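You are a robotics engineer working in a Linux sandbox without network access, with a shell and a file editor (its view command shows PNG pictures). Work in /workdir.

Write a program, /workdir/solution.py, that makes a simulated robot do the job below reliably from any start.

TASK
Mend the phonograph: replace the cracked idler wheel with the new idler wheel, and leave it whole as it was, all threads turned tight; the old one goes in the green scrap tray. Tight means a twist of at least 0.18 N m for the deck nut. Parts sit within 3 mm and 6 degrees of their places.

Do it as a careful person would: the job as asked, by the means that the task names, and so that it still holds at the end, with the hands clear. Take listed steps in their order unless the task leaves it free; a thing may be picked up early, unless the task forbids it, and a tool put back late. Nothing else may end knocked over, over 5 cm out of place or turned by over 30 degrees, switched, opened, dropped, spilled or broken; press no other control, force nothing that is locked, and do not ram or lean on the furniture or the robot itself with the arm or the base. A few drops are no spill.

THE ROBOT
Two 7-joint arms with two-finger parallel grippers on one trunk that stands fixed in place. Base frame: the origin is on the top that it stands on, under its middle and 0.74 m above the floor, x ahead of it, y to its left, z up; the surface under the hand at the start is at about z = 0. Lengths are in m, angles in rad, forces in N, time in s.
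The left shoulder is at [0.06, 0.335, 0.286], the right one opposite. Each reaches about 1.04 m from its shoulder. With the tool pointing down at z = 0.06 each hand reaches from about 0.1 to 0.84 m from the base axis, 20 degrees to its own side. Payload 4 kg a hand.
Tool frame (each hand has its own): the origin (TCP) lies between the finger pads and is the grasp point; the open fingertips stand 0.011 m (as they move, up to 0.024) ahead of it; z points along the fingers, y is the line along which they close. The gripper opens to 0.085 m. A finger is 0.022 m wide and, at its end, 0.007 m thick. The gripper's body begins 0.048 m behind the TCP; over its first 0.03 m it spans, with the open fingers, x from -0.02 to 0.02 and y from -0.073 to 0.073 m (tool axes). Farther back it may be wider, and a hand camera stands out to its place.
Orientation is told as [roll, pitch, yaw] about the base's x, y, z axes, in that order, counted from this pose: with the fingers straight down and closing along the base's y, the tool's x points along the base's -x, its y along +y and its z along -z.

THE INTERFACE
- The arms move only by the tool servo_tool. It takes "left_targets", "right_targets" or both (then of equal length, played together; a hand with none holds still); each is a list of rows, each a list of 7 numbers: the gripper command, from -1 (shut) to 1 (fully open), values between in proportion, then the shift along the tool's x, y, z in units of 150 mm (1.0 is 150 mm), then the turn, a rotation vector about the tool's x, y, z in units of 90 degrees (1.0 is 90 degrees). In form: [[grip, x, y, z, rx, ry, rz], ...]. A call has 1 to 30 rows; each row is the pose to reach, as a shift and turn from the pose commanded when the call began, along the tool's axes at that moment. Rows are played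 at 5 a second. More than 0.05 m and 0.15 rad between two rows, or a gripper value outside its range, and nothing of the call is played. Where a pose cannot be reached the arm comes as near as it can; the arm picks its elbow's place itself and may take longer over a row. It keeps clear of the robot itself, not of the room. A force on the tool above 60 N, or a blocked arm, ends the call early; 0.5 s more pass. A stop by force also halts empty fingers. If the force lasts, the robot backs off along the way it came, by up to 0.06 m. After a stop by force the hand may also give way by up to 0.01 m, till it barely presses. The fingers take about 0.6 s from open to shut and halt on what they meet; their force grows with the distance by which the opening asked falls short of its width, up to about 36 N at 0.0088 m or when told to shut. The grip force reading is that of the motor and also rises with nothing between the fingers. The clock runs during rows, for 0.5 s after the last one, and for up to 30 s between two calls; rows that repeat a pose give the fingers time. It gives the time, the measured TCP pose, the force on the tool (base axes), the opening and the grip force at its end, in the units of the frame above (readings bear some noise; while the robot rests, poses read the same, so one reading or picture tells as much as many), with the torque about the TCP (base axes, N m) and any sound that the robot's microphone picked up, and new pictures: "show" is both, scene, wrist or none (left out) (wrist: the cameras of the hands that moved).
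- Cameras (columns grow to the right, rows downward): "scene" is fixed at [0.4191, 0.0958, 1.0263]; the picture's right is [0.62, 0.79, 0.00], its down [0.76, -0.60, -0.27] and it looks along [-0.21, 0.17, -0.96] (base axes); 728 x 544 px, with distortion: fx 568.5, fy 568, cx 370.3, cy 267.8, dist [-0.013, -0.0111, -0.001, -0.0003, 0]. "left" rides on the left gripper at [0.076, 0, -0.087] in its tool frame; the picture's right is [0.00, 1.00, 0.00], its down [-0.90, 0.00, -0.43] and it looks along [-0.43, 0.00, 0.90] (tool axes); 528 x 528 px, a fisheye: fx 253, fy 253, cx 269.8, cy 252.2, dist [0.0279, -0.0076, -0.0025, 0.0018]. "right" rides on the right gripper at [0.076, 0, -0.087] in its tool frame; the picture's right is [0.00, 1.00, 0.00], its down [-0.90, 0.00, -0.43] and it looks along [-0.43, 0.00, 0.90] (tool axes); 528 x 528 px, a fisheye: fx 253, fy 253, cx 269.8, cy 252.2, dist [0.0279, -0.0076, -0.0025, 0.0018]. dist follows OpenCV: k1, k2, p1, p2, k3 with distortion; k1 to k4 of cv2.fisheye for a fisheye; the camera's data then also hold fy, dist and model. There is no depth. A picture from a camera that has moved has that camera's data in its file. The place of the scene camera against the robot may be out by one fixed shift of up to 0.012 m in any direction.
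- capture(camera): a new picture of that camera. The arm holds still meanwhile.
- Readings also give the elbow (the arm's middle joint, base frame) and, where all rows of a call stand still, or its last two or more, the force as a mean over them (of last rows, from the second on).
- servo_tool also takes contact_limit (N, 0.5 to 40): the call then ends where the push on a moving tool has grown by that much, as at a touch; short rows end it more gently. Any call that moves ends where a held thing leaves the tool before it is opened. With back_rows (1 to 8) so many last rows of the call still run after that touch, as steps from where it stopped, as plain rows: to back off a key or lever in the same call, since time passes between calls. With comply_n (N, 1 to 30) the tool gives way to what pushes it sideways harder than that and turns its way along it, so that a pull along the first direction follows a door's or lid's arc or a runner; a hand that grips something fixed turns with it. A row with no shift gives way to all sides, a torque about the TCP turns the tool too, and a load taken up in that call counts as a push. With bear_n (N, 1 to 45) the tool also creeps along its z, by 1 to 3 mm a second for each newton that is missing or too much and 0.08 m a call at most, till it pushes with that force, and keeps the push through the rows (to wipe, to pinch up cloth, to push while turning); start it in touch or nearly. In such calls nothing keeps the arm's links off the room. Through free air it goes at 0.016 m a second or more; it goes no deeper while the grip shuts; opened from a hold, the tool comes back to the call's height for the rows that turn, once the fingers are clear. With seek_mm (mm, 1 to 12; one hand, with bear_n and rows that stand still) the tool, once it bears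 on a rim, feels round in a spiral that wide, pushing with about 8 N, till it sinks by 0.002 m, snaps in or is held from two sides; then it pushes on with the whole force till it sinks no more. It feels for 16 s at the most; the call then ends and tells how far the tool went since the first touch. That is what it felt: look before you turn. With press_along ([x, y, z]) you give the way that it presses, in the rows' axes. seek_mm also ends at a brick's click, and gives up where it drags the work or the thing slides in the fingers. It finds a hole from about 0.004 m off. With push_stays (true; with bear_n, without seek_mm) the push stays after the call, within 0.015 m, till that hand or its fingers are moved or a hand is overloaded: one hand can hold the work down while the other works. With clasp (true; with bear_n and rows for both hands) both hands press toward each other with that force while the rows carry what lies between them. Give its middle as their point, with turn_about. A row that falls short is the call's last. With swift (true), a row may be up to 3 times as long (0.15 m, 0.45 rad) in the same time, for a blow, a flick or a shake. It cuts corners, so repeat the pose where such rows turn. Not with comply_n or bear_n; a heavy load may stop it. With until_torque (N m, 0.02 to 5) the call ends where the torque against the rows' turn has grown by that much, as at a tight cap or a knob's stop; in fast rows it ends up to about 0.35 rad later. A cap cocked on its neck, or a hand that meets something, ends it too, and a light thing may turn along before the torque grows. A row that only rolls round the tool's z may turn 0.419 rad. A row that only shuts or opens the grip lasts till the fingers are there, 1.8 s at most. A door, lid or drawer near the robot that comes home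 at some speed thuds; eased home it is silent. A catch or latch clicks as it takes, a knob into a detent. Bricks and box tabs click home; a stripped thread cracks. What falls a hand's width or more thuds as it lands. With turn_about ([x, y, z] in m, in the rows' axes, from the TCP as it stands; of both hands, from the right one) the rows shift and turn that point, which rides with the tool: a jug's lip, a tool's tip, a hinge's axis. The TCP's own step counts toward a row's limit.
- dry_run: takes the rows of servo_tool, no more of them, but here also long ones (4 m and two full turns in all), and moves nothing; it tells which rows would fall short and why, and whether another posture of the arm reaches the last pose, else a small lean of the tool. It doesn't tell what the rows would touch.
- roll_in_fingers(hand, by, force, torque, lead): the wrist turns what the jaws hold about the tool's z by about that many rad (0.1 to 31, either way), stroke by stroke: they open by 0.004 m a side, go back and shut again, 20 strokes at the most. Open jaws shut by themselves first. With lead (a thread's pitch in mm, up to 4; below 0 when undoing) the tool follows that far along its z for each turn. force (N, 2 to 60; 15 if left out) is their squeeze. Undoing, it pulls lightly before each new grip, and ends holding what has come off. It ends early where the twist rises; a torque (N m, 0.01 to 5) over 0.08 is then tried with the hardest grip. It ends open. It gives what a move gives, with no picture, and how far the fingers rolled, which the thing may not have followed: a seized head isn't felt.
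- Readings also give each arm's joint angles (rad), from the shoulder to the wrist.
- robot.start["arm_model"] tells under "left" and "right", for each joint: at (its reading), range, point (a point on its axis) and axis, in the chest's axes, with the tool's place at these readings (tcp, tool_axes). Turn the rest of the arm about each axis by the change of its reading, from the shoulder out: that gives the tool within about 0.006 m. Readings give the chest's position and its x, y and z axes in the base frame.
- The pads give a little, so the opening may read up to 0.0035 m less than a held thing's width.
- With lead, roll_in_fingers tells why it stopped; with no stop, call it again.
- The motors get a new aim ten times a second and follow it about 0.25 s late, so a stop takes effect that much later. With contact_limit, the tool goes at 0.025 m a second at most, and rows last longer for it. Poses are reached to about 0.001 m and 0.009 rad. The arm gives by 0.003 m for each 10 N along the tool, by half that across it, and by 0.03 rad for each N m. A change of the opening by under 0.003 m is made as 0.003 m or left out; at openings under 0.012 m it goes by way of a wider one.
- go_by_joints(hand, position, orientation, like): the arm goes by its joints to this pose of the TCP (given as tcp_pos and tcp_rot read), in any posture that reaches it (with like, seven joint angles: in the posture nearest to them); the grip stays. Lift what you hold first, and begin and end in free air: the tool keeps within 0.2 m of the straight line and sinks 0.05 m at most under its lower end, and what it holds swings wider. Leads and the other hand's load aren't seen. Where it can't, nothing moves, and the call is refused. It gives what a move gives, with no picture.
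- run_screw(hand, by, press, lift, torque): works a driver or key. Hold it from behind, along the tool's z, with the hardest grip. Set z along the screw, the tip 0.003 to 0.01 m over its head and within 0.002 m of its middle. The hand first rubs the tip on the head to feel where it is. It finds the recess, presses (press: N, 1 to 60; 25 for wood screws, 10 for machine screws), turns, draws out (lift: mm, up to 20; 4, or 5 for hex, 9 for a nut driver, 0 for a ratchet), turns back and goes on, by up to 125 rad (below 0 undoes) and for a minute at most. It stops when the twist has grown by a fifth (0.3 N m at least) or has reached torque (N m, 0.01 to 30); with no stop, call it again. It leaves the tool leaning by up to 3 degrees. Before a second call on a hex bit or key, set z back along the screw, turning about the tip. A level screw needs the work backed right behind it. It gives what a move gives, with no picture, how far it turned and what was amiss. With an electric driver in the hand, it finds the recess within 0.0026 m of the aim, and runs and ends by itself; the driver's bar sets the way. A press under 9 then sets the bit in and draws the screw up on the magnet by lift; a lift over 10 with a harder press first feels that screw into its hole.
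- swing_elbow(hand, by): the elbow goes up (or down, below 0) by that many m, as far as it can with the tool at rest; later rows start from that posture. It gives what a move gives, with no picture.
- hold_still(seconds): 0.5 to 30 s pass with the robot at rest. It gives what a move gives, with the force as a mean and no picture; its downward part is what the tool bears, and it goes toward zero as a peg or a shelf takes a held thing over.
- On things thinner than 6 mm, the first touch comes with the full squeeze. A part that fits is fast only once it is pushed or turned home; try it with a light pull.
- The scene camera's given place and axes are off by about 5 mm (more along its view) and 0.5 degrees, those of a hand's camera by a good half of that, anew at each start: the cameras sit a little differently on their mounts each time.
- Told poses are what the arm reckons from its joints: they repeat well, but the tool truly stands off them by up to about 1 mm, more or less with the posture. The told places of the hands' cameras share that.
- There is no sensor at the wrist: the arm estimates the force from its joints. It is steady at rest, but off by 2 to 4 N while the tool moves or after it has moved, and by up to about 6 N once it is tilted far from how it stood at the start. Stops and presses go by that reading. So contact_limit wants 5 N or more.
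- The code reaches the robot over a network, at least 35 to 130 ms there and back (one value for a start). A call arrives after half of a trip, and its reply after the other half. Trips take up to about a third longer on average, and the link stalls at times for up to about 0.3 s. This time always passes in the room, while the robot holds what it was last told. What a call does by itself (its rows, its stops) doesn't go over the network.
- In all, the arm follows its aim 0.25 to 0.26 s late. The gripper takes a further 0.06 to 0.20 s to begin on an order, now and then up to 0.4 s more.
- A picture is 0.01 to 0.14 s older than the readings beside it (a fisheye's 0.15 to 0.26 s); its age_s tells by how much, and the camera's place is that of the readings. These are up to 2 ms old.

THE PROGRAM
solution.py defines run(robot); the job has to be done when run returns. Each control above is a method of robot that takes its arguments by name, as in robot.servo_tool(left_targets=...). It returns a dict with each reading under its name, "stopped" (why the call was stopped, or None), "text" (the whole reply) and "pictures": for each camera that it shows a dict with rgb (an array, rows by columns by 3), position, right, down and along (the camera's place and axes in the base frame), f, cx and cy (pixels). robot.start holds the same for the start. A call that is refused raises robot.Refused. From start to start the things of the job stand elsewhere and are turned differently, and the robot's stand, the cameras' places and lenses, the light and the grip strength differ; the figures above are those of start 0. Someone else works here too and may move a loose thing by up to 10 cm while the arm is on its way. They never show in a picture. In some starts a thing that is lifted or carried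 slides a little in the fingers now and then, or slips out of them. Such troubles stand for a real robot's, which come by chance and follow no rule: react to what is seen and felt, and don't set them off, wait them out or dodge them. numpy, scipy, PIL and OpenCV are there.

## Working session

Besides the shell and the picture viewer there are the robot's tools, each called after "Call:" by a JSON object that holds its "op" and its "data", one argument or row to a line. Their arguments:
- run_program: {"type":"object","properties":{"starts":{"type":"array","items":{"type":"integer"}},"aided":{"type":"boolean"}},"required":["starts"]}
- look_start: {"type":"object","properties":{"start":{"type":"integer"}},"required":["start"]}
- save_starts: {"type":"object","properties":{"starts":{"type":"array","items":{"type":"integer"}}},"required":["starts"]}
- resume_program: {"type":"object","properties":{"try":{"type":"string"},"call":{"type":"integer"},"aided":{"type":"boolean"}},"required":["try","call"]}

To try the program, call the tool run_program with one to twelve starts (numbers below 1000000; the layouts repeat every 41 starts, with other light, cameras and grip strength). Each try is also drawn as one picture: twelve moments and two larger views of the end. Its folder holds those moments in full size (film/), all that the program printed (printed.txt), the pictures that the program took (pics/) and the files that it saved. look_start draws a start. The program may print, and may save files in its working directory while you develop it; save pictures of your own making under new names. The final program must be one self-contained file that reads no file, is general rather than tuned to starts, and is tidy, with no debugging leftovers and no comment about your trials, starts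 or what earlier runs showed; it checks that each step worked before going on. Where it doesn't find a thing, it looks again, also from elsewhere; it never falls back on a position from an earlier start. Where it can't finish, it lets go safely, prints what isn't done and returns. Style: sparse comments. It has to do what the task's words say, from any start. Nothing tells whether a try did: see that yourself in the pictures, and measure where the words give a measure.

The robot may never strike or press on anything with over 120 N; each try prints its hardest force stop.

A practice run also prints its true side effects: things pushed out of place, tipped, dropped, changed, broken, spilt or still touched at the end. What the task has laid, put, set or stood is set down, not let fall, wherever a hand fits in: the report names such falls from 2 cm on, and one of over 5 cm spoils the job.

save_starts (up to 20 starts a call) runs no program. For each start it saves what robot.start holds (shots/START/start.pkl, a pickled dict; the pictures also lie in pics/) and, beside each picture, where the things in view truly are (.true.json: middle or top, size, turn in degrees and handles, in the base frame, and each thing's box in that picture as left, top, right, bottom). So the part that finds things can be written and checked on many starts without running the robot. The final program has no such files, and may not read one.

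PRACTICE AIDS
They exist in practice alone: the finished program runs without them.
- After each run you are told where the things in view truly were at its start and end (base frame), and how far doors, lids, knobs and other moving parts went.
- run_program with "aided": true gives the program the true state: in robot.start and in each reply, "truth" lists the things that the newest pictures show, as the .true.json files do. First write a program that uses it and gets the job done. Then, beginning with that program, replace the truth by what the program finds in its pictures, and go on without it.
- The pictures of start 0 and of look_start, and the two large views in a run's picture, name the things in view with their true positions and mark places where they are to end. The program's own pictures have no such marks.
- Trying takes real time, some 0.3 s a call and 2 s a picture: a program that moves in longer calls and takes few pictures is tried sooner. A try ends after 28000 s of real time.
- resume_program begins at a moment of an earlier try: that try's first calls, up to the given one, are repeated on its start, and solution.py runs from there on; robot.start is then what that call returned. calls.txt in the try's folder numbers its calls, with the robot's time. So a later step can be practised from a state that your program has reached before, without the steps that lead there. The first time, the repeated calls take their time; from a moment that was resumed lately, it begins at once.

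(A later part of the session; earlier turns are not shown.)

```bash
cd /workdir; cut -c1-250 runs/016_start0/log.txt | head -130
```

```text
1 1.2 prepare/survey/shift l 3 [0.4839, 0.5401, 0.4203] [0.0, -0.003, 0.0] F [-0.5, -0.8, 0.0] Tz -0.17 w 0.0853 gf 0.1 q3,7 0.717 -2.459 
2 2.2 prepare/survey/shift r 2 [0.3761, 0.0097, 0.4203] [0.0, 0.0, -0.002] F [-0.4, -0.3, 0.5] Tz -0.09 w 0.0853 gf 0.1 q3,7 -0.014 2.318 
3 15.1 prepare/survey/unfold_both/unfold/jump r 0 [0.3602, -0.2401, 0.4696] [0.0, 0.0, 1.573] F [0.2, -0.4, 1.0] Tz -0.19 w 0.0853 gf 0.1 q3,7 0.124 -1.852 
4 17.7 prepare/survey/unfold_both/unfold/jump l 0 [0.3596, 0.2396, 0.4702] [0.005, 0.0, -1.576] F [1.1, -0.3, -1.6] Tz -0.16 w 0.0853 gf 0.0 q3,7 0.044 -1.855 
5 17.7 prepare/survey/look
6 17.7 prepare/survey/look
   sweep red 1 0.6 0.006 [0.29 0.16 0.   1.19] 0.95
   sweep red 1 0.6 0.006 [ 0.28  0.16  0.   -1.88] 0.84
   sweep green 1 0.7 0.004 [ 0.23  0.44  0.   -3.14] 0.97
   sweep green 1 0.7 0.004 [ 0.22  0.44  0.   -3.07] 0.81
   sweep pale 2 0.65 0.008 [-0.15  0.29  0.    1.26] 0.64
   sweep dark 1 0.55 0.002 [ 0.11 -0.08  0.    0.  ] 0.47
   sweep dark 1 0.55 0.002 [ 0.05 -0.09  0.    0.  ] 0.69
7 23.7 prepare/calibrate/use/fold/jump r 0 [0.449, -0.33, 0.7609] [-0.853, 0.283, 1.812] F [0.3, 0.0, 0.0] Tz -0.01 w 0.0853 gf 0.2 q3,7 0.038 -1.201 
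8 26.1 prepare/calibrate/views_of/go l 9 [0.3159, 0.2105, 0.2802] [-0.004, -0.003, -1.873] F [-0.7, -0.3, 0.0] Tz -0.14 w 0.0853 gf 0.0 q3,7 -0.045 -1.693 
9 26.1 prepare/calibrate/views_of/look
10 28.4 prepare/calibrate/views_of/go l 7 [0.27, 0.1456, 0.1601] [-0.004, -0.002, -2.157] F [0.6, 0.0, 1.0] Tz -0.11 w 0.0853 gf 0.0 q3,7 -0.192 -1.751 
11 28.4 prepare/calibrate/views_of/look
12 32.9 prepare/calibrate/views_of/go l 18 [0.2447, 0.1204, 0.2007] [0.0, -0.002, 2.298] F [1.0, 1.2, -1.8] Tz -0.29 w 0.0853 gf 0.0 q3,7 -0.468 -0.072 
13 32.9 prepare/calibrate/views_of/look
14 34.7 prepare/calibrate/views_of/go l 5 [0.2697, 0.1654, 0.1502] [0.004, -0.002, 2.482] F [-0.5, -0.5, 1.3] Tz -0.12 w 0.0853 gf 0.1 q3,7 -0.374 -0.108 
15 34.7 prepare/calibrate/views_of/look
16 38.8 prepare/calibrate/views_of/go l 16 [0.3104, 0.1853, 0.1597] [0.002, 0.0, 0.923] F [-1.4, -0.9, -0.3] Tz -0.16 w 0.0853 gf 0.1 q3,7 -0.703 1.436 
17 38.8 prepare/calibrate/views_of/look
   refine 5 moved [-1.3  2.1  0. ] 0.43 sup 0.89 ('mount', array([-1.8,  0.8, -3.9,  3. , -0.1, -4.3]))
18 46.2 prepare/calibrate/use/go l 30 [0.3548, 0.2331, 0.4324] [-0.007, -0.002, -2.02] F [0.4, -0.2, -0.9] Tz -0.24 w 0.0853 gf 0.1 q3,7 -0.405 -1.438 
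19 48.1 prepare/calibrate/use/go l 6 [0.3606, 0.2406, 0.4698] [-0.003, 0.0, -1.567] F [-1.5, -1.7, -0.6] Tz -0.22 w 0.0853 gf 0.1 q3,7 -0.384 -1.871 
20 50.8 prepare/calibrate/use/fold/jump l 0 [0.4492, 0.3303, 0.7613] [0.855, 0.285, -1.811] F [-2.0, -0.3, -3.6] Tz -0.01 w 0.0853 gf 0.0 q3,7 -0.017 -1.187 
21 53.5 prepare/calibrate/use/unfold/jump r 0 [0.3597, -0.2401, 0.47] [-0.002, 0.0, 1.576] F [0.7, -0.7, 1.4] Tz -0.08 w 0.0853 gf 0.0 q3,7 -0.147 -1.857 
22 58.0 prepare/calibrate/views_of/go r 19 [0.3002, 0.2306, 0.2799] [0.002, -0.005, 2.609] F [0.2, -0.3, 0.3] Tz -0.19 w 0.0853 gf 0.0 q3,7 -0.422 -1.836 
23 58.0 prepare/calibrate/views_of/look
24 60.1 prepare/calibrate/views_of/go r 6 [0.2714, 0.1664, 0.1605] [0.0, -0.005, 2.609] F [0.5, 0.2, 1.0] Tz -0.1 w 0.0853 gf 0.1 q3,7 -0.438 -1.93 
25 60.1 prepare/calibrate/views_of/look
26 64.3 prepare/calibrate/views_of/go r 17 [0.2635, 0.0825, 0.2005] [0.0, 0.002, -2.033] F [-0.3, 0.8, 0.2] Tz -0.12 w 0.0853 gf 0.0 q3,7 -0.923 -0.48 
27 64.3 prepare/calibrate/views_of/look
28 66.7 prepare/calibrate/views_of/go/raise_elbow r 0 [0.2625, 0.0821, 0.2001] [-0.002, 0.002, -2.033] F [-0.2, 0.0, 0.7] Tz -0.19 w 0.0853 gf 0.1 q3,7 -0.257 -0.122 
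29 68.3 prepare/calibrate/views_of/go r 5 [0.2916, 0.1458, 0.1497] [-0.002, 0.0, -2.025] F [0.1, -0.5, 0.8] Tz -0.05 w 0.0853 gf 0.0 q3,7 -0.236 -0.131 
30 68.3 prepare/calibrate/views_of/look
31 72.6 prepare/calibrate/views_of/go r 17 [0.3113, 0.1658, 0.16] [0.002, 0.0, -0.347] F [-0.7, -0.3, 0.6] Tz -0.04 w 0.0853 gf 0.1 q3,7 -0.651 1.349 
32 72.6 prepare/calibrate/views_of/look
   refine 5 moved [-0.7  0.5  0. ] -0.24 sup 0.84 ('mount', array([-0.5, -1.2,  3.2,  1.1,  0.3,  5.4]))
   sweep pale 12 0.65 0.008 [-0.19  0.3   0.    1.4 ] 0.66
## PLAN deck plate table -> table right lean 0 turn 165 [ 0.32 -0.14  0.   -6.14]
## PLAN platter table -> table left lean 0 turn 75 [ 0.36  0.61  0.   -3.7 ]
## PLAN spindle cap table -> table right lean 0 turn 165 [ 0.17  0.01  0.   -5.  ]
33 77.8 take/go/raise_elbow r 0 [0.3108, 0.1661, 0.1604] [0.0, 0.0, -0.341] F [0.5, -0.2, 0.4] Tz -0.15 w 0.0853 gf 0.1 q3,7 -0.093 1.653 
34 82.3 take/go r 19 [0.2863, 0.1574, 0.1721] [-0.004, -0.002, -2.255] F [0.5, 0.9, 0.7] Tz -0.16 w 0.0424 gf 0.1 q3,7 0.387 -0.042 
35 82.3 take/sight_part/look
   refine 1 moved [-0.2  0.1  0. ] 0.1 sup 0.81 
36 83.8 take/seize/settle r 4 [0.2869, 0.1574, 0.1386] [-0.004, -0.002, -2.255] F [-0.6, -0.5, 1.7] Tz -0.13 w 0.0424 gf 0.1 q3,7 0.37 -0.03 
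37 84.8 take/seize/settle r 2 [0.2838, 0.1571, 0.1389] [-0.004, -0.002, -2.245] F [1.4, -0.4, 1.0] Tz -0.13 w 0.0424 gf 0.1 q3,7 0.368 -0.026 
38 85.8 take/seize/settle r 2 [0.2855, 0.1573, 0.1389] [0.005, -0.002, -2.244] F [-0.2, -0.8, -0.5] Tz -0.17 w 0.0424 gf 0.0 q3,7 0.372 -0.033 
39 86.9 take/seize/settle r 2 [0.2844, 0.1579, 0.1389] [0.005, 0.007, -2.244] F [-0.4, 0.1, 1.3] Tz -0.12 w 0.0424 gf 0.1 q3,7 0.374 -0.035 
40 88.5 take/seize/shift r 5 [0.2845, 0.1576, 0.1217] [0.005, 0.007, -2.244] F [0.4, -0.6, 1.8] Tz -0.08 w 0.0424 gf 0.1 q3,7 0.363 -0.028 
41 89.7 take/grip r 1 [0.286, 0.1562, 0.1219] [0.002, 0.005, -2.248] F [0.8, -2.1, 1.1] Tz 0.03 w 0.0288 gf 35.5 q3,7 0.361 -0.024 
42 93.1 take/lift/shift r 14 [0.2847, 0.1571, 0.134] [0.0, 0.007, -2.248] F [-0.5, 0.6, 0.2] Tz -0.09 w 0.0288 gf 35.8 q3,7 0.363 -0.031 heard: pop
43 96.1 set_down/go r 12 [0.1655, 0.0083, 0.0404] [0.0, 0.0, -2.133] F [-0.2, -0.8, 1.8] Tz -0.14 w 0.0288 gf 35.8 q3,7 0.244 0.068 
44 98.6 set_down/shift r 10 [0.1655, 0.0088, 0.0256] [0.0, 0.0, -2.133] F [0.5, -1.1, 2.1] Tz -0.11 w 0.0288 gf 35.8 q3,7 0.216 0.08 stopped in row 9 (right hand): the force on the tool changed by as much as was asked; the commanded pose now lies on 
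45 99.6 set_down/let_go/grip r 1 [0.1655, 0.0088, 0.0255] [0.0, 0.0, -2.133] F [0.6, -1.0, 1.5] Tz -0.09 w 0.0424 gf 0.0 q3,7 0.216 0.08 
46 100.6 set_down/let_go/shift r 2 [0.165, 0.0079, 0.0491] [-0.002, 0.0, -2.133] F [0.1, -0.9, 0.2] Tz -0.16 w 0.0424 gf 0.0 q3,7 0.253 0.054 
## DONE spindle cap table 100.6
## PLAN adaptor ring table -> table right lean 0 turn 165 [ 0.09  0.17  0.   -5.51]
47 103.9 take/go r 11 [0.2842, 0.1571, 0.1532] [0.0, 0.0, -2.243] F [-0.2, -0.6, 0.4] Tz -0.15 w 0.0512 gf 0.0 q3,7 0.37 -0.035 
48 103.9 take/sight_part/look
   refine 1 moved [ 0.  -0.2  0. ] -0.01 sup 0.78 
49 105.5 take/seize/settle r 4 [0.2843, 0.1561, 0.1202] [0.0, 0.0, -2.243] F [-0.4, 0.6, 1.9] Tz -0.11 w 0.0512 gf 0.1 q3,7 0.353 -0.023 
50 106.5 take/seize/settle r 2 [0.285, 0.1577, 0.1213] [0.0, 0.0, -2.243] F [-0.4, -0.3, 0.5] Tz -0.17 w 0.0512 gf 0.0 q3,7 0.353 -0.024 
51 107.5 take/seize/settle r 2 [0.2843, 0.1568, 0.1211] [0.0, 0.0, -2.252] F [0.1, 0.5, 0.6] Tz -0.03 w 0.0512 gf 0.2 q3,7 0.354 -0.031 
52 108.5 take/seize/settle r 2 [0.2859, 0.1571, 0.1212] [0.0, 0.0, -2.243] F [0.2, 0.6, 0.7] Tz -0.07 w 0.0512 gf 0.0 q3,7 0.351 -0.023 
53 110.1 take/seize/shift r 5 [0.2853, 0.1567, 0.1027] [0.0, 0.0, -2.243] F [0.6, -0.8, 0.6] Tz -0.05 w 0.0512 gf 0.1 q3,7 0.342 -0.016 
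54 111.3 take/grip r 1 [0.2854, 0.1567, 0.1043] [0.0, 0.0, -2.243] F [-0.5, -1.3, 0.7] Tz -0.12 w 0.0367 gf 35.9 q3,7 0.342 -0.017 
55 112.9 take/lift/shift r 5 [0.2857, 0.157, 0.1281] [0.0, 0.002, -2.243] F [-0.9, -1.5, 0.0] Tz -0.17 w 0.0367 gf 36.3 q3,7 0.347 -0.03 
56 116.0 set_down/go r 12 [0.0892, 0.1711, 0.0399] [0.002, -0.005, -2.625] F [-1.0, -0.3, 2.2] Tz 0.02 w 0.0367 gf 36.0 q3,7 0.386 -0.658 
57 118.4 set_down/shift r 10 [0.0894, 0.1717, 0.0262] [0.0, -0.002, -2.627] F [-0.6, 0.1, 2.5] Tz -0.16 w 0.0367 gf 35.4 q3,7 0.391 -0.637 stopped in row 9 (right hand): the force on the tool changed by as much as was asked; the commanded pose now li
58 119.4 set_down/let_go/grip r 1 [0.0894, 0.1717, 0.0261] [0.0, -0.002, -2.627] F [-0.6, 0.0, 2.3] Tz -0.17 w 0.0521 gf 0.2 q3,7 0.391 -0.637 
59 120.4 set_down/let_go/shift r 2 [0.0884, 0.1714, 0.0506] [0.0, -0.002, -2.627] F [-0.5, 0.1, -0.1] Tz -0.15 w 0.0521 gf 0.1 q3,7 0.408 -0.656 
## DONE adaptor ring table 120.4
## PLAN platter table -> table left lean 0 turn 75 [ 0.37  0.61  0.   -3.73]
60 126.1 use/go r 23 [0.3606, -0.2406, 0.4701] [0.004, -0.002, 1.571] F [-0.4, 0.0, 0.7] Tz -0.26 w 0.0848 gf 0.1 q3,7 1.168 -1.85 
61 130.6 use/fold/jump r 0 [0.4499, -0.3299, 0.7603] [-0.859, 0.283, 1.808] F [0.4, -0.1, -0.2] Tz -0.12 w 0.0848 gf 0.1 q3,7 0.033 -1.203 
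62 133.4 use/unfold/jump l 0 [0.3594, 0.2398, 0.4699] [0.004, -0.004, -1.571] F [2.4, -1.1, 0.6] Tz -0.01 w 0.0853 gf 0.1 q3,7 -0.206 -1.862 
63 138.6 take/go l 23 [0.2836, 0.1582, 0.1548] [-0.002, -0.006, 2.466] F [0.1, 1.1, -0.3] Tz -0.2 w 0.0376 gf 0.1 q3,7 -0.449 -0.133 
64 138.6 take/sight_part/look
   refine 1 moved [ 0.7 -0.7  0. ] 0.21 sup 0.9 
65 140.1 take/seize/settle l 4 [0.2847, 0.1578, 0.1242] [-0.002, -0.006, 2.466] F [0.7, -1.7, 0.2] Tz -0.01 w 0.0376 gf 0.0 q3,7 -0.417 -0.199 
66 141.2 take/seize/settle l 2 [0.2855, 0.1565, 0.124] [0.0, 0.0, 2.473] F [1.7, -0.3, 0.2] Tz -0.19 w 0.0376 gf 0.1 q3,7 -0.415 -0.208 
67 142.8 take/seize/shift l 5 [0.2853, 0.1563, 0.1039] [0.0, 0.0, 2.473] F [0.0, -2.8, 1.7] Tz -0.09 w 0.0376 gf 0.0 q3,7 -0.382 -0.253 
68 144.0 take/grip l 1 [0.2853, 0.1563, 0.104] [0.0, 0.0, 2.473] F [0.1, -2.9, 1.7] Tz -0.07 w 0.0231 gf 35.6 q3,7 -0.382 -0.253 
69 146.6 take/lift/shift l 10 [0.2855, 0.1562, 0.1539] [0.0, 0.0, 2.473] F [-0.8, -1.0, -4.9] Tz -0.31 w 0.0221 gf 36.1 q3,7 -0.443 -0.141 
70 151.4 set_down/go l 21 [0.3727, 0.6083, 0.0581] [-0.005, 0.003, -2.422] F [0.4, 0.3, -4.2] Tz -0.15 w 0.0221 gf 36.0 q3,7 0.094 0.089 
71 153.9 set_down/shift l 10 [0.3734, 0.6093, 0.0426] [-0.002, 0.003, -2.423] F [-0.4, -1.9, -3.3] Tz -0.07 w 0.0221 gf 35.8 q3,7 0.084 0.101 stopped in row 9 (left hand): the force on the tool changed by as much as was asked; the commanded pose now 
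72 155.1 set_down/let_go/grip l 1 [0.3735, 0.6092, 0.0427] [-0.009, 0.002, -2.422] F [-1.0, -0.6, -0.9] Tz -0.08 w 0.038 gf 0.1 q3,7 0.093 0.091 
73 156.5 set_down/let_go/shift l 4 [0.3738, 0.6086, 0.0845] [-0.009, 0.002, -2.422] F [-0.1, -1.4, -2.0] Tz -0.4 w 0.038 gf 0.0 q3,7 0.106 0.079 
## DONE platter table 156.5
## PLAN rear nut table -> table left lean 0 turn 0 [ 0.39  0.44  0.   -2.82]
74 163.7 take/go l 30 [0.211, 0.1122, 0.1449] [0.002, -0.003, 0.7] F [0.4, -0.3, 0.5] Tz -0.09 w 0.038 gf 0.1 q3,7 -0.888 1.094 
75 165.3 take/go l 5 [0.1822, 0.1064, 0.1362] [0.005, 0.007, 0.499] F [0.5, -0.3, 0.0] Tz -0.14 w 0.038 gf 0.0 q3,7 -0.939 1.148 
76 165.3 take/sight_part/look
   refine 1 moved [0.5 1.4 0. ] 0.01 sup 0.76 
   fit rear nut moved [-0.4 -0.4  0. ] 0.0 sup 0.87 est-true [0.3 0.2 0. ] yaw 0.5 tilt 0
77 166.9 take/seize/settle l 4 [0.1822, 0.1069, 0.1022] [0.007, 0.009, 0.499] F [1.0, -2.5, -0.1] Tz -0.03 w 0.038 gf 0.0 q3,7 -0.808 1.004 
78 167.9 take/seize/settle l 2 [0.1801, 0.1083, 0.1024] [-0.005, -0.003, 0.491] F [1.4, -1.3, -0.7] Tz -0.18 w 0.038 gf 0.1 q3,7 -0.801 0.981 
79 168.9 take/seize/settle l 2 [0.1808, 0.1077, 0.1023] [0.003, 0.002, 0.499] F [0.2, -2.5, 0.9] Tz -0.12 w 0.038 gf 0.0 q3,7 -0.803 0.986 
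80 169.9 take/seize/settle l 2 [0.1801, 0.1085, 0.1022] [-0.005, -0.002, 0.491] F [1.3, -3.1, 0.4] Tz -0.17 w 0.038 gf 0.1 q3,7 -0.801 0.983 
81 171.4 take/seize/shift l 4 [0.1794, 0.1086, 0.0854] [-0.003, -0.002, 0.491] F [-0.5, -1.1, 0.5] Tz 0.09 w 0.038 gf 0.0 q3,7 -0.719 0.901 
82 174.7 take/unscrew/twirl l 9 [0.18, 0.1075, 0.0858] [0.002, -0.004, -2.644] F [-1.7, -4.5, 0.9] Tz -0.06 w 0.0256 gf 35.7 q3,7 0.356 -1.246 
83 177.9 take/unscrew/twirl l 9 [0.1802, 0.1085, 0.086] [-0.003, -0.002, 0.49] F [-1.0, 1.0, 0.2] Tz -0.18 w 0.0344 gf 0.0 q3,7 -1.272 0.403 
84 181.4 take/unscrew/twirl l 9 [0.1795, 0.1078, 0.0854] [0.002, -0.002, -2.641] F [-1.3, -3.6, -1.9] Tz -0.13 w 0.0239 gf 36.4 q3,7 0.199 -1.393 
85 184.8 take/unscrew/twirl l 9 [0.1807, 0.1084, 0.0871] [-0.004, -0.002, 0.494] F [0.0, 0.2, 0.5] Tz -0.24 w 0.034 gf 0.0 q3,7 -1.323 0.365 
86 188.3 take/unscrew/twirl l 9 [0.1791, 0.1076, 0.0869] [0.002, -0.002, -2.639] F [-1.7, -1.5, -1.0] Tz -0.19 w 0.0239 gf 35.9 q3,7 0.23 -1.372 
87 191.8 take/unscrew/twirl l 9 [0.1805, 0.1085, 0.087] [-0.005, -0.004, 0.492] F [-0.5, 0.0, -1.1] Tz -0.03 w 0.034 gf 0.0 q3,7 -1.253 0.421 
88 195.1 take/unscrew/twirl l 9 [0.1793, 0.1077, 0.0871] [0.003, -0.002, -2.644] F [-3.6, -2.4, -1.0] Tz -0.21 w 0.0239 gf 35.4 q3,7 0.185 -1.408 
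89 198.7 take/unscrew/twirl l 9 [0.1805, 0.1082, 0.0881] [-0.005, 0.0, 0.491] F [-0.4, -2.0, -0.6] Tz -0.16 w 0.034 gf 0.0 q3,7 -1.37 0.335 
90 202.0 take/unscrew/twirl l 9 [0.1798, 0.1079, 0.0878] [0.002, -0.002, -2.639] F [-3.7, -1.1, -0.7] Tz -0.21 w 0.0239 gf 36.0 q3,7 0.15 -1.442 
91 205.5 take/unscrew/twirl l 9 [0.1807, 0.1084, 0.0881] [-0.002, -0.002, 0.492] F [-0.6, 0.0, -1.3] Tz -0.1 w 0.034 gf 0.1 q3,7 -1.272 0.421 
92 208.8 take/unscrew/twirl l 9 [0.1797, 0.1078, 0.0888] [0.002, -0.002, -2.642] F [-1.8, -2.2, -0.8] Tz -0.25 w 0.0239 gf 35.6 q3,7 0.175 -1.422 
93 212.2 take/unscrew/twirl l 9 [0.1803, 0.1085, 0.0891] [-0.003, -0.002, 0.494] F [0.2, 0.2, 1.0] Tz -0.11 w 0.034 gf 0.1 q3,7 -1.353 0.351 
94 215.4 take/unscrew/twirl l 9 [0.1796, 0.108, 0.0894] [0.004, -0.002, -2.639] F [-1.9, -3.1, 0.4] Tz -0.24 w 0.0239 gf 35.9 q3,7 0.119 -1.473 
95 218.9 take/unscrew/twirl l 9 [0.1803, 0.1085, 0.0892] [-0.002, 0.0, 0.494] F [0.1, -0.8, -0.5] Tz -0.08 w 0.034 gf 0.0 q3,7 -1.33 0.377 
96 222.3 take/unscrew/twirl l 9 [0.1792, 0.1079, 0.0895] [0.002, 0.002, -2.644] F [-0.7, -1.2, -1.2] Tz -0.13 w 0.0239 gf 35.6 q3,7 0.229 -1.388 
97 225.6 take/unscrew/twirl l 9 [0.1806, 0.1089, 0.0904] [-0.002, -0.002, 0.489] F [-0.6, -0.7, 0.4] Tz -0.2 w 0.034 gf 0.0 q3,7 -1.36 0.363 
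98 228.8 take/unscrew/twirl l 9 [0.1791, 0.1079, 0.0901] [0.001, -0.002, -2.641] F [-1.0, -1.4, 0.1] Tz -0.13 w 0.0239 gf 35.7 q3,7 0.168 -1.431 
99 232.1 take/unscrew/twirl l 9 [0.1803, 0.1076, 0.0906] [-0.005, -0.002, 0.489] F [-0.2, -0.1, 0.1] Tz -0.19 w 0.034 gf 0.1 q3,7 -1.34 0.377 
100 235.5 take/unscrew/twirl l 9 [0.1794, 0.1078, 0.09] [0.002, -0.002, -2.637] F [-2.6, -2.1, 0.2] Tz -0.21 w 0.0239 gf 35.7 q3,7 0.255 -1.365 
101 238.9 take/unscrew/twirl l 9 [0.1804, 0.1087, 0.0903] [-0.002, -0.002, 0.49] F [0.5, 0.2, -0.4] Tz -0.12 w 0.034 gf 0.1 q3,7 -1.269 0.442 
102 242.4 take/unscrew/twirl l 9 [0.1794, 0.1079, 0.0918] [0.002, 0.0, -2.643] F [-1.5, -1.4, 0.0] Tz -0.19 w 0.0239 gf 35.8 q3,7 0.162 -1.442 
103 245.9 take/unscrew/twirl l 9 [0.1804, 0.1077, 0.0915] [-0.006, 0.0, 0.491] F [-0.7, -0.2, -1.2] Tz -0.03 w 0.034 gf 0.0 q3,7 -1.349 0.379 
104 249.2 take/unscrew/twirl l 9 [0.18, 0.1085, 0.0919] [0.003, 0.0, -2.643] F [-0.4, -0.7, 0.6] Tz -0.04 w 0.0239 gf 35.8 q3,7 0.141 -1.456 
105 252.6 take/unscrew/twirl l 9 [0.1806, 0.1084, 0.0917] [-0.007, -0.003, 0.489] F [0.8, -0.5, -0.3] Tz -0.17 w 0.034 gf 0.0 q3,7 -1.396 0.335 
106 255.8 take/unscrew/twirl l 9 [0.1795, 0.1081, 0.093] [0.005, 0.002, -2.637] F [-3.4, -2.0, -1.1] Tz -0.15 w 0.0239 gf 35.7 q3,7 0.173 -1.445 
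```

```bash
cd /workdir; short(){ sed -E 's/ gf [0-9.]+ q3,7 [-0-9. ]+/ /; s/stopped in row ([0-9]+) \([a-z]+ hand\): /STOP\1 /; s/the force on the tool changed by as much as was asked[^|]*/touch/' ; }; sed -n '131,2000p' runs/016_start0/log.txt | grep -v "unscrew/twirl\|/go \|settle\|let_go\|/jump\|raise_elbow\|screw_down/twirl" | short | cut -c1-210
```

```text
107 257.2 take/unscrew/shift l 4 [0.1797, 0.1082, 0.0959] [0.005, 0.004, -2.646] F [-0.3, -0.3, -2.5] Tz -0.29 w 0.0239 
108 258.4 take/unscrew/shift l 3 [0.18, 0.1087, 0.1045] [0.003, 0.005, -2.648] F [-0.4, 0.3, -2.3] Tz -0.35 w 0.0239 
110 265.4 set_down/shift l 10 [0.3907, 0.4401, 0.0269] [-0.003, -0.002, -2.812] F [-1.5, -0.4, -1.4] Tz 0.07 w 0.0239 STOP9 touch
## DONE rear nut table 267.4
## PLAN front nut table -> table left lean 0 turn 0 [ 0.14 -0.16  0.   -4.56]
114 273.9 take/sight_part/look
   refine 1 moved [-0.2 -1.1  0. ] -0.21 sup 0.83 
   fit front nut moved [-0.   0.3  0. ] 0.0 sup 1.0 est-true [-0.1  0.1  0. ] yaw 0.3 tilt 0
119 280.0 take/seize/shift l 4 [0.3908, 0.2052, 0.0868] [0.0, -0.007, 1.22] F [-0.4, 0.3, 2.3] Tz -0.09 w 0.0393 
145 365.9 take/unscrew/shift l 4 [0.3901, 0.2048, 0.0963] [0.005, 0.003, -1.925] F [0.2, -0.6, -1.7] Tz -0.21 w 0.0239 
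146 367.1 take/unscrew/shift l 3 [0.3904, 0.2045, 0.105] [0.004, 0.001, -1.925] F [0.5, -0.6, -3.5] Tz -0.23 w 0.0239 
148 376.0 set_down/shift l 10 [0.1351, -0.1566, 0.0276] [0.003, 0.0, 1.722] F [0.3, -0.1, 1.3] Tz 0.0 w 0.0239 STOP9 touch
## DONE front nut table 378.0
## PLAN deck plate table -> table left lean 0 turn 75 [ 0.32 -0.16  0.   -5.04]
152 382.4 take/sight_part/look
   refine 1 moved [-0.4 -0.3  0. ] 0.04 sup 0.92 
154 385.4 take/seize/shift l 4 [0.2842, 0.1563, 0.0838] [-0.002, -0.003, 2.468] F [0.1, -1.9, 0.6] Tz -0.11 w 0.0491 
155 387.1 take/grip l 1 [0.2842, 0.1564, 0.084] [-0.002, -0.003, 2.468] F [0.6, -1.0, 1.5] Tz -0.08 w 0.0349 
156 390.1 take/lift/shift l 12 [0.2842, 0.1563, 0.1403] [-0.002, -0.002, 2.466] F [0.9, -0.5, -4.8] Tz -0.24 w 0.0349 
158 396.5 set_down/shift l 10 [0.3156, -0.1588, 0.0295] [0.002, -0.002, 2.554] F [0.8, -0.9, -2.8] Tz -0.11 w 0.0349 STOP9 touch
## DONE deck plate table 398.7
## PLAN keeper cap table -> table left lean 0 turn 45 [ 0.4   0.01  0.   -5.43]
163 404.6 take/sight_part/look
   refine 1 moved [0.2 0.3 0. ] -0.12 sup 0.96 
168 410.6 take/seize/shift l 3 [0.3063, 0.2052, 0.0706] [-0.003, 0.001, 1.943] F [0.7, 0.7, 1.1] Tz 0.02 w 0.0304 
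169 411.9 take/grip l 1 [0.3064, 0.2051, 0.0705] [-0.003, 0.001, 1.943] F [0.8, 0.8, 1.3] Tz 0.03 w 0.016 
170 415.3 take/lift/shift l 14 [0.3063, 0.2049, 0.0822] [-0.003, 0.001, 1.943] F [1.0, 0.9, -3.0] Tz -0.33 w 0.016 heard: pop
172 420.9 set_down/shift l 10 [0.4047, 0.0061, 0.0275] [-0.002, 0.0, 1.641] F [-0.4, 0.4, 0.9] Tz -0.02 w 0.016 STOP8 touch
## DONE keeper cap table 423.0
## PLAN old wheel tray -> tray left lean -13 turn 165 [ 0.23  0.44  0.   -5.24]
176 429.5 take/sight_part/look
   refine 1 moved [ 0.5 -0.8  0. ] 0.13 sup 0.72 
179 433.9 take/seize/shift l 4 [0.3078, 0.2056, 0.061] [0.002, -0.232, -2.243] F [-0.7, 0.3, 0.4] Tz -0.07 w 0.03 
180 435.3 take/grip l 1 [0.3079, 0.2055, 0.0611] [0.002, -0.232, -2.245] F [-0.5, 0.4, 0.6] Tz -0.06 w 0.0151 
181 437.3 take/lift/shift l 7 [0.3082, 0.2055, 0.0919] [0.002, -0.232, -2.245] F [0.7, -1.6, -2.7] Tz -0.27 w 0.0151 
183 440.5 set_down/look
   sweep green 1 0.13 0.004 [ 0.22  0.44  0.   -3.07] 0.85
185 444.9 set_down/shift l 10 [0.2278, 0.4471, 0.04] [0.0, -0.227, -2.358] F [0.5, -0.1, 2.0] Tz 0.02 w 0.0151 STOP8 touch
## DONE old wheel tray 447.3
## PLAN new wheel seat -> seat left lean 0 turn 105 [0.31 0.2  0.03 0.11]
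190 455.5 take/sight_part/look
   fit new wheel moved [0.6 0.1 0. ] 0.0 sup 1.0 est-true [-0.4  0.1  0. ] yaw -9.0 tilt 0
195 461.9 take/seize/shift l 4 [0.0524, -0.0892, 0.0333] [-0.002, -0.009, 1.838] F [0.0, 0.4, -0.4] Tz -0.07 w 0.0292 
196 463.1 take/grip l 1 [0.0522, -0.0891, 0.0338] [-0.002, -0.009, 1.838] F [-0.1, 0.7, -0.4] Tz -0.13 w 0.016 
197 464.1 take/lift/shift l 2 [0.0522, -0.0894, 0.0398] [-0.002, -0.007, 1.838] F [-1.0, -0.9, -3.3] Tz -0.24 w 0.016 
199 468.6 fit/look
   fit new wheel moved [-0.   0.1  0. ] 0.0 sup 0.93 est-true [-0.9  0.4 -1.1] yaw -9.0 tilt 0
   refine 1 moved [-0.3  0.6  0. ] -0.01 sup 0.95 
204 477.2 fit/thread_on/shift l 17 [0.3064, 0.2049, 0.0585] [0.004, -0.003, 1.941] F [-0.2, 0.8, 1.9] Tz -0.12 w 0.016 STOP17 touch
## DONE new wheel seat 479.4
## PLAN keeper cap seat -> seat left lean 0 turn 45 [0.31 0.2  0.04 1.16]
208 483.2 take/sight_part/look
   fit keeper cap moved [-0.1  0.1  0. ] 0.0 sup 1.0 est-true [-0.4  0.2  0. ] yaw -0.2 tilt 0
213 489.3 take/seize/shift l 3 [0.4044, 0.0057, 0.0261] [0.002, -0.007, 1.641] F [0.1, 0.7, 0.1] Tz -0.02 w 0.0296 
214 490.3 take/grip l 1 [0.4043, 0.0058, 0.0261] [0.002, -0.007, 1.641] F [0.2, 0.7, 0.2] Tz -0.02 w 0.016 
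215 491.3 take/lift/shift l 2 [0.4047, 0.0058, 0.0323] [0.002, -0.007, 1.641] F [0.2, 0.0, -0.1] Tz -0.31 w 0.016 
217 494.5 fit/look
   fit keeper cap moved [-0.2  0.2  0. ] 0.0 sup 0.9 est-true [-0.4  0.4 -1.3] yaw 0.3 tilt 0
   refine 1 moved [ 0.2 -0.1  0. ] -0.02 sup 0.96 
219 498.4 fit/thread_on/shift l 7 [0.3068, 0.2043, 0.0702] [-0.002, -0.002, 1.942] F [0.6, 1.9, 1.1] Tz -0.02 w 0.016 STOP7 touch
220 499.8 fit/press_home/shift l 4 [0.3069, 0.2043, 0.07] [-0.002, -0.002, 1.942] F [-0.3, 2.6, 8.8] Tz -0.01 w 0.016 
221 501.2 fit/press_home/shift l 4 [0.307, 0.2044, 0.0699] [-0.002, -0.002, 1.942] F [-1.5, 3.3, 17.2] Tz -0.02 w 0.016 
222 502.6 fit/press_home/shift l 4 [0.3066, 0.2046, 0.069] [0.0, -0.003, 1.942] F [-3.7, 4.0, 22.8] Tz -0.01 w 0.016 heard: snap
223 503.8 fit/press_home/shift l 3 [0.3066, 0.2046, 0.069] [0.0, -0.003, 1.942] F [-0.8, 2.6, 4.2] Tz -0.04 w 0.016 
## DONE keeper cap seat 506.3
## PLAN deck plate seat -> seat left lean 0 turn 75 [0.29 0.16 0.06 1.16]
227 509.2 preview/look
   refine 1 moved [-0.4  0.7  0. ] -0.06 sup 0.95 
229 512.8 take/sight_part/look
   fit deck plate moved [ 0.5 -0.6  0. ] -0.03 sup 1.0 est-true [-1.  -0.4  0. ] yaw 0.2 tilt 0
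234 518.8 take/seize/shift l 4 [0.3159, -0.1591, 0.0284] [0.0, -0.002, 2.552] F [0.1, -0.5, 1.0] Tz -0.06 w 0.0491 
235 520.3 take/grip l 1 [0.3159, -0.1592, 0.0288] [0.002, -0.002, 2.552] F [-0.6, 0.2, 2.1] Tz -0.16 w 0.0349 
236 521.4 take/lift/shift l 2 [0.3164, -0.1592, 0.0349] [0.0, -0.002, 2.552] F [0.6, -0.5, -4.0] Tz -0.31 w 0.0349 
238 525.2 fit/look
   fit deck plate moved [-0.2 -1.4  0. ] 0.03 sup 0.72 est-true [-0.9 -1.8 -0.9] yaw 0.4 tilt 0
243 536.2 fit/thread_on/shift l 30 [0.2855, 0.156, 0.0831] [-0.002, 0.0, 2.466] F [-2.6, 0.5, 4.5] Tz -0.08 w 0.0349 STOP30 touch
## DONE deck plate seat 538.5
## PLAN front nut seat -> seat left lean 0 turn 15 [0.39 0.21 0.06 1.16]
247 542.9 take/sight_part/look
   fit front nut moved [-0.2  0.2  0. ] 0.0 sup 0.96 est-true [-1.2  0.5  0. ] yaw 22.8 tilt 0
250 546.9 take/seize/shift l 4 [0.1352, -0.1559, 0.0272] [-0.002, -0.005, 1.991] F [-0.3, -0.2, 1.3] Tz 0.03 w 0.0393 
251 548.1 take/grip l 1 [0.1344, -0.1566, 0.0272] [0.005, 0.0, 1.991] F [-0.3, -0.7, -1.2] Tz -0.04 w 0.0256 
252 549.1 take/lift/shift l 2 [0.1342, -0.1568, 0.0331] [0.005, 0.0, 1.991] F [-0.5, -0.3, -3.7] Tz -0.14 w 0.0256 
254 555.4 fit/look
   fit front nut moved [0.6 0.8 0. ] 0.0 sup 0.94 est-true [ 0.1 -0.6 -0.8] yaw 22.3 tilt 1
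   refine 1 moved [ 0.4 -1.7  0. ] 0.12 sup 0.84 
259 562.3 fit/thread_on/shift l 7 [0.3907, 0.2037, 0.0911] [0.002, -0.002, -1.925] F [-0.2, -0.2, 0.4] Tz -0.13 w 0.0256 STOP7 touch
## DONE front nut seat 701.7
## PLAN rear nut seat -> seat left lean 0 turn 345 [0.18 0.11 0.06 1.16]
312 707.2 take/sight_part/look
   fit rear nut moved [1.6 0.6 0. ] 0.0 sup 0.91 est-true [ 0.2 -0.2  0. ] yaw -23.4 tilt 0
317 713.3 take/seize/shift l 4 [0.3918, 0.4404, 0.0271] [-0.002, -0.001, -3.079] F [0.1, -0.2, 0.9] Tz 0.04 w 0.0393 
318 714.3 take/grip l 1 [0.3921, 0.4406, 0.0272] [-0.002, -0.001, -3.079] F [-0.2, -0.2, 0.8] Tz 0.06 w 0.0256 
319 715.3 take/lift/shift l 2 [0.392, 0.4407, 0.0326] [-0.002, -0.001, -3.079] F [0.0, -1.2, -2.4] Tz -0.32 w 0.0256 
321 719.7 fit/look
   fit rear nut moved [-0.2  0.   0. ] 0.0 sup 1.0 est-true [-0.6  0.   0.1] yaw -23.5 tilt 0
   refine 1 moved [0.  1.6 0. ] 0.02 sup 0.91 
324 724.3 fit/thread_on/shift l 7 [0.18, 0.1079, 0.0915] [-0.003, -0.002, -2.646] F [-0.4, 0.4, 0.7] Tz 0.01 w 0.0256 STOP7 touch
## DONE rear nut seat 862.6
## PLAN platter seat -> seat left lean 0 turn 75 [0.29 0.16 0.06 1.16]
385 866.4 preview/look
   refine 1 moved [ 0.6 -0.5  0. ] 0.0 sup 0.85 
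387 871.0 take/sight_part/look
   fit platter moved [1.3 0.6 0. ] 0.0 sup 1.0 est-true [ 0.7 -0.9  0. ] yaw -7.7 tilt 0
392 877.2 take/seize/shift l 5 [0.3755, 0.6104, 0.042] [0.003, -0.002, -2.421] F [-0.2, -1.1, 0.6] Tz 0.14 w 0.0376 
393 878.4 take/grip l 1 [0.3752, 0.6104, 0.0418] [0.001, -0.003, -2.421] F [0.1, -1.9, 1.3] Tz 0.1 w 0.0221 
394 879.4 take/lift/shift l 2 [0.3754, 0.6108, 0.0466] [0.003, -0.003, -2.421] F [-0.8, 0.4, -5.1] Tz -0.16 w 0.0221 
396 884.3 fit/look
   fit platter moved [-1.   0.7  0. ] 0.0 sup 1.0 est-true [-0.3  0.3 -0.5] yaw -7.2 tilt 0
401 894.5 fit/thread_on/shift l 26 [0.2857, 0.156, 0.1035] [0.007, 0.0, 2.468] F [0.7, -2.0, -1.9] Tz -0.04 w 0.0221 STOP26 touch
## DONE platter seat 897.1
## PLAN adaptor ring seat -> seat right lean 0 turn 165 [0.29 0.16 0.08 1.16]
408 913.8 take/sight_part/look
   fit adaptor ring moved [-1.1  1.1  0. ] 0.0 sup 1.0 est-true [-0.7  0.7  0. ] yaw -0.7 tilt 0
413 920.0 take/seize/shift r 5 [0.0887, 0.1723, 0.0252] [0.0, 0.0, -2.625] F [-0.4, 0.0, 1.7] Tz -0.14 w 0.0521 
414 921.2 take/grip r 1 [0.0885, 0.1724, 0.0262] [-0.002, 0.002, -2.632] F [0.6, 0.2, 1.8] Tz -0.09 w 0.0367 
415 922.3 take/lift/shift r 2 [0.0885, 0.1722, 0.0316] [-0.002, 0.002, -2.632] F [0.2, -0.9, 0.5] Tz -0.13 w 0.0367 
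417 925.1 fit/look
   fit adaptor ring moved [-0.7  1.6  0. ] 0.0 sup 1.0 est-true [-0.8  1.3  0.5] yaw 0.3 tilt 0
   refine 1 moved [-1.6  1.4  0. ] -0.38 sup 0.71 
420 929.4 fit/thread_on/shift r 13 [0.2843, 0.1574, 0.1222] [0.003, -0.002, -2.246] F [-0.9, -0.3, 2.7] Tz 0.01 w 0.0367 STOP6 touch
421 930.2 fit/thread_on/shift r 1 [0.2847, 0.1576, 0.1255] [0.003, -0.002, -2.246] F [-0.5, -0.9, 0.9] Tz -0.01 w 0.0367 
426 935.9 fit/thread_on/shift r 13 [0.2863, 0.1576, 0.1222] [-0.005, -0.002, -2.255] F [-1.0, 0.2, 1.2] Tz -0.17 w 0.0367 STOP5 touch
427 936.7 fit/thread_on/shift r 1 [0.2866, 0.1574, 0.1257] [-0.005, -0.002, -2.255] F [0.2, -0.6, 1.0] Tz -0.17 w 0.0367 
432 942.4 fit/thread_on/shift r 13 [0.2861, 0.1591, 0.1221] [0.003, -0.002, -2.246] F [0.6, 0.8, 1.8] Tz -0.13 w 0.0367 STOP5 touch
433 943.2 fit/thread_on/shift r 1 [0.2861, 0.1592, 0.1253] [0.003, -0.002, -2.246] F [-0.6, 0.4, 0.0] Tz -0.12 w 0.0367 
438 948.9 fit/thread_on/shift r 13 [0.2842, 0.1581, 0.1222] [0.0, -0.004, -2.246] F [0.2, 0.5, 2.2] Tz -0.13 w 0.0367 STOP5 touch
439 949.7 fit/thread_on/shift r 1 [0.2843, 0.1581, 0.1254] [0.0, -0.004, -2.246] F [0.2, 0.1, 0.5] Tz -0.1 w 0.0367 
444 955.4 fit/thread_on/shift r 13 [0.2829, 0.1573, 0.1222] [0.0, 0.005, -2.255] F [-0.2, -0.4, 1.8] Tz -0.05 w 0.0367 STOP5 touch
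445 956.2 fit/thread_on/shift r 1 [0.283, 0.157, 0.1252] [0.0, 0.005, -2.255] F [-0.4, 0.2, 0.1] Tz -0.12 w 0.0367 
450 961.9 fit/thread_on/shift r 13 [0.2835, 0.1569, 0.1224] [-0.005, 0.002, -2.25] F [-0.4, 0.4, 2.1] Tz -0.04 w 0.0367 STOP5 touch
451 962.7 fit/thread_on/shift r 1 [0.2834, 0.1564, 0.1254] [-0.005, 0.002, -2.25] F [-0.4, 0.2, 0.3] Tz -0.21 w 0.0367 
456 970.1 fit/thread_on/shift r 13 [0.2855, 0.1566, 0.1042] [0.003, -0.004, -2.258] F [-0.1, 0.3, 3.0] Tz -0.07 w 0.0367 STOP13 touch
## DONE adaptor ring seat 972.3
## PLAN spindle cap seat -> seat right lean 0 turn 165 [0.28 0.16 0.1  1.15]
461 977.6 take/sight_part/look
   fit spindle cap moved [-1.2  1.3  0. ] 0.0 sup 1.0 est-true [-0.7  1.1  0. ] yaw 0.4 tilt 0
466 983.8 take/seize/shift r 5 [0.1647, 0.0099, 0.0255] [-0.003, 0.0, -2.122] F [-0.3, 0.5, 2.0] Tz -0.15 w 0.0428 
467 985.3 take/grip r 1 [0.1647, 0.0099, 0.0257] [-0.003, 0.0, -2.122] F [-0.5, 0.5, 2.0] Tz -0.13 w 0.0288 
468 986.3 take/lift/shift r 2 [0.1646, 0.0099, 0.0317] [-0.003, 0.0, -2.122] F [0.1, 0.0, 0.6] Tz -0.17 w 0.0288 
470 989.1 fit/look
   fit spindle cap moved [-1.6  0.4  0. ] 0.0 sup 0.87 est-true [-1.1  1.   0.3] yaw 0.3 tilt 0
   refine 1 moved [ 0.  -0.2  0. ] -0.01 sup 0.8 
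473 993.7 fit/thread_on/shift r 9 [0.2845, 0.1571, 0.1306] [0.002, 0.005, -2.255] F [-0.1, -0.7, 2.1] Tz -0.09 w 0.0288 STOP6 touch
474 994.6 fit/thread_on/shift r 1 [0.284, 0.1569, 0.1342] [0.002, 0.005, -2.255] F [-0.1, 0.8, -0.3] Tz -0.23 w 0.0288 
476 998.0 fit/thread_on/shift r 8 [0.2861, 0.1572, 0.1235] [0.002, -0.003, -2.255] F [-0.2, 0.0, 3.5] Tz -0.06 w 0.0288 STOP8 touch
477 999.4 fit/press_home/shift r 4 [0.2864, 0.1574, 0.1234] [0.002, -0.002, -2.255] F [-0.8, -1.6, 8.1] Tz -0.06 w 0.0288 
478 1000.8 fit/press_home/shift r 4 [0.2864, 0.1573, 0.1233] [0.002, 0.002, -2.255] F [-0.5, -1.7, 12.6] Tz -0.06 w 0.0288 
479 1002.2 fit/press_home/shift r 4 [0.2865, 0.1573, 0.1233] [0.002, 0.002, -2.255] F [-1.3, -3.5, 17.7] Tz -0.09 w 0.0288 
480 1003.7 fit/press_home/shift r 4 [0.2865, 0.1573, 0.1232] [0.002, 0.002, -2.255] F [-2.1, -5.3, 22.8] Tz -0.08 w 0.0288 
481 1005.1 fit/press_home/shift r 4 [0.2864, 0.1571, 0.1217] [0.002, 0.004, -2.257] F [-3.6, -5.6, 24.3] Tz -0.18 w 0.0288 heard: snap
482 1006.3 fit/press_home/shift r 3 [0.2864, 0.1571, 0.1216] [0.003, 0.002, -2.257] F [-2.0, -3.3, 12.9] Tz -0.16 w 0.0288 
## DONE spindle cap seat 1008.7
```

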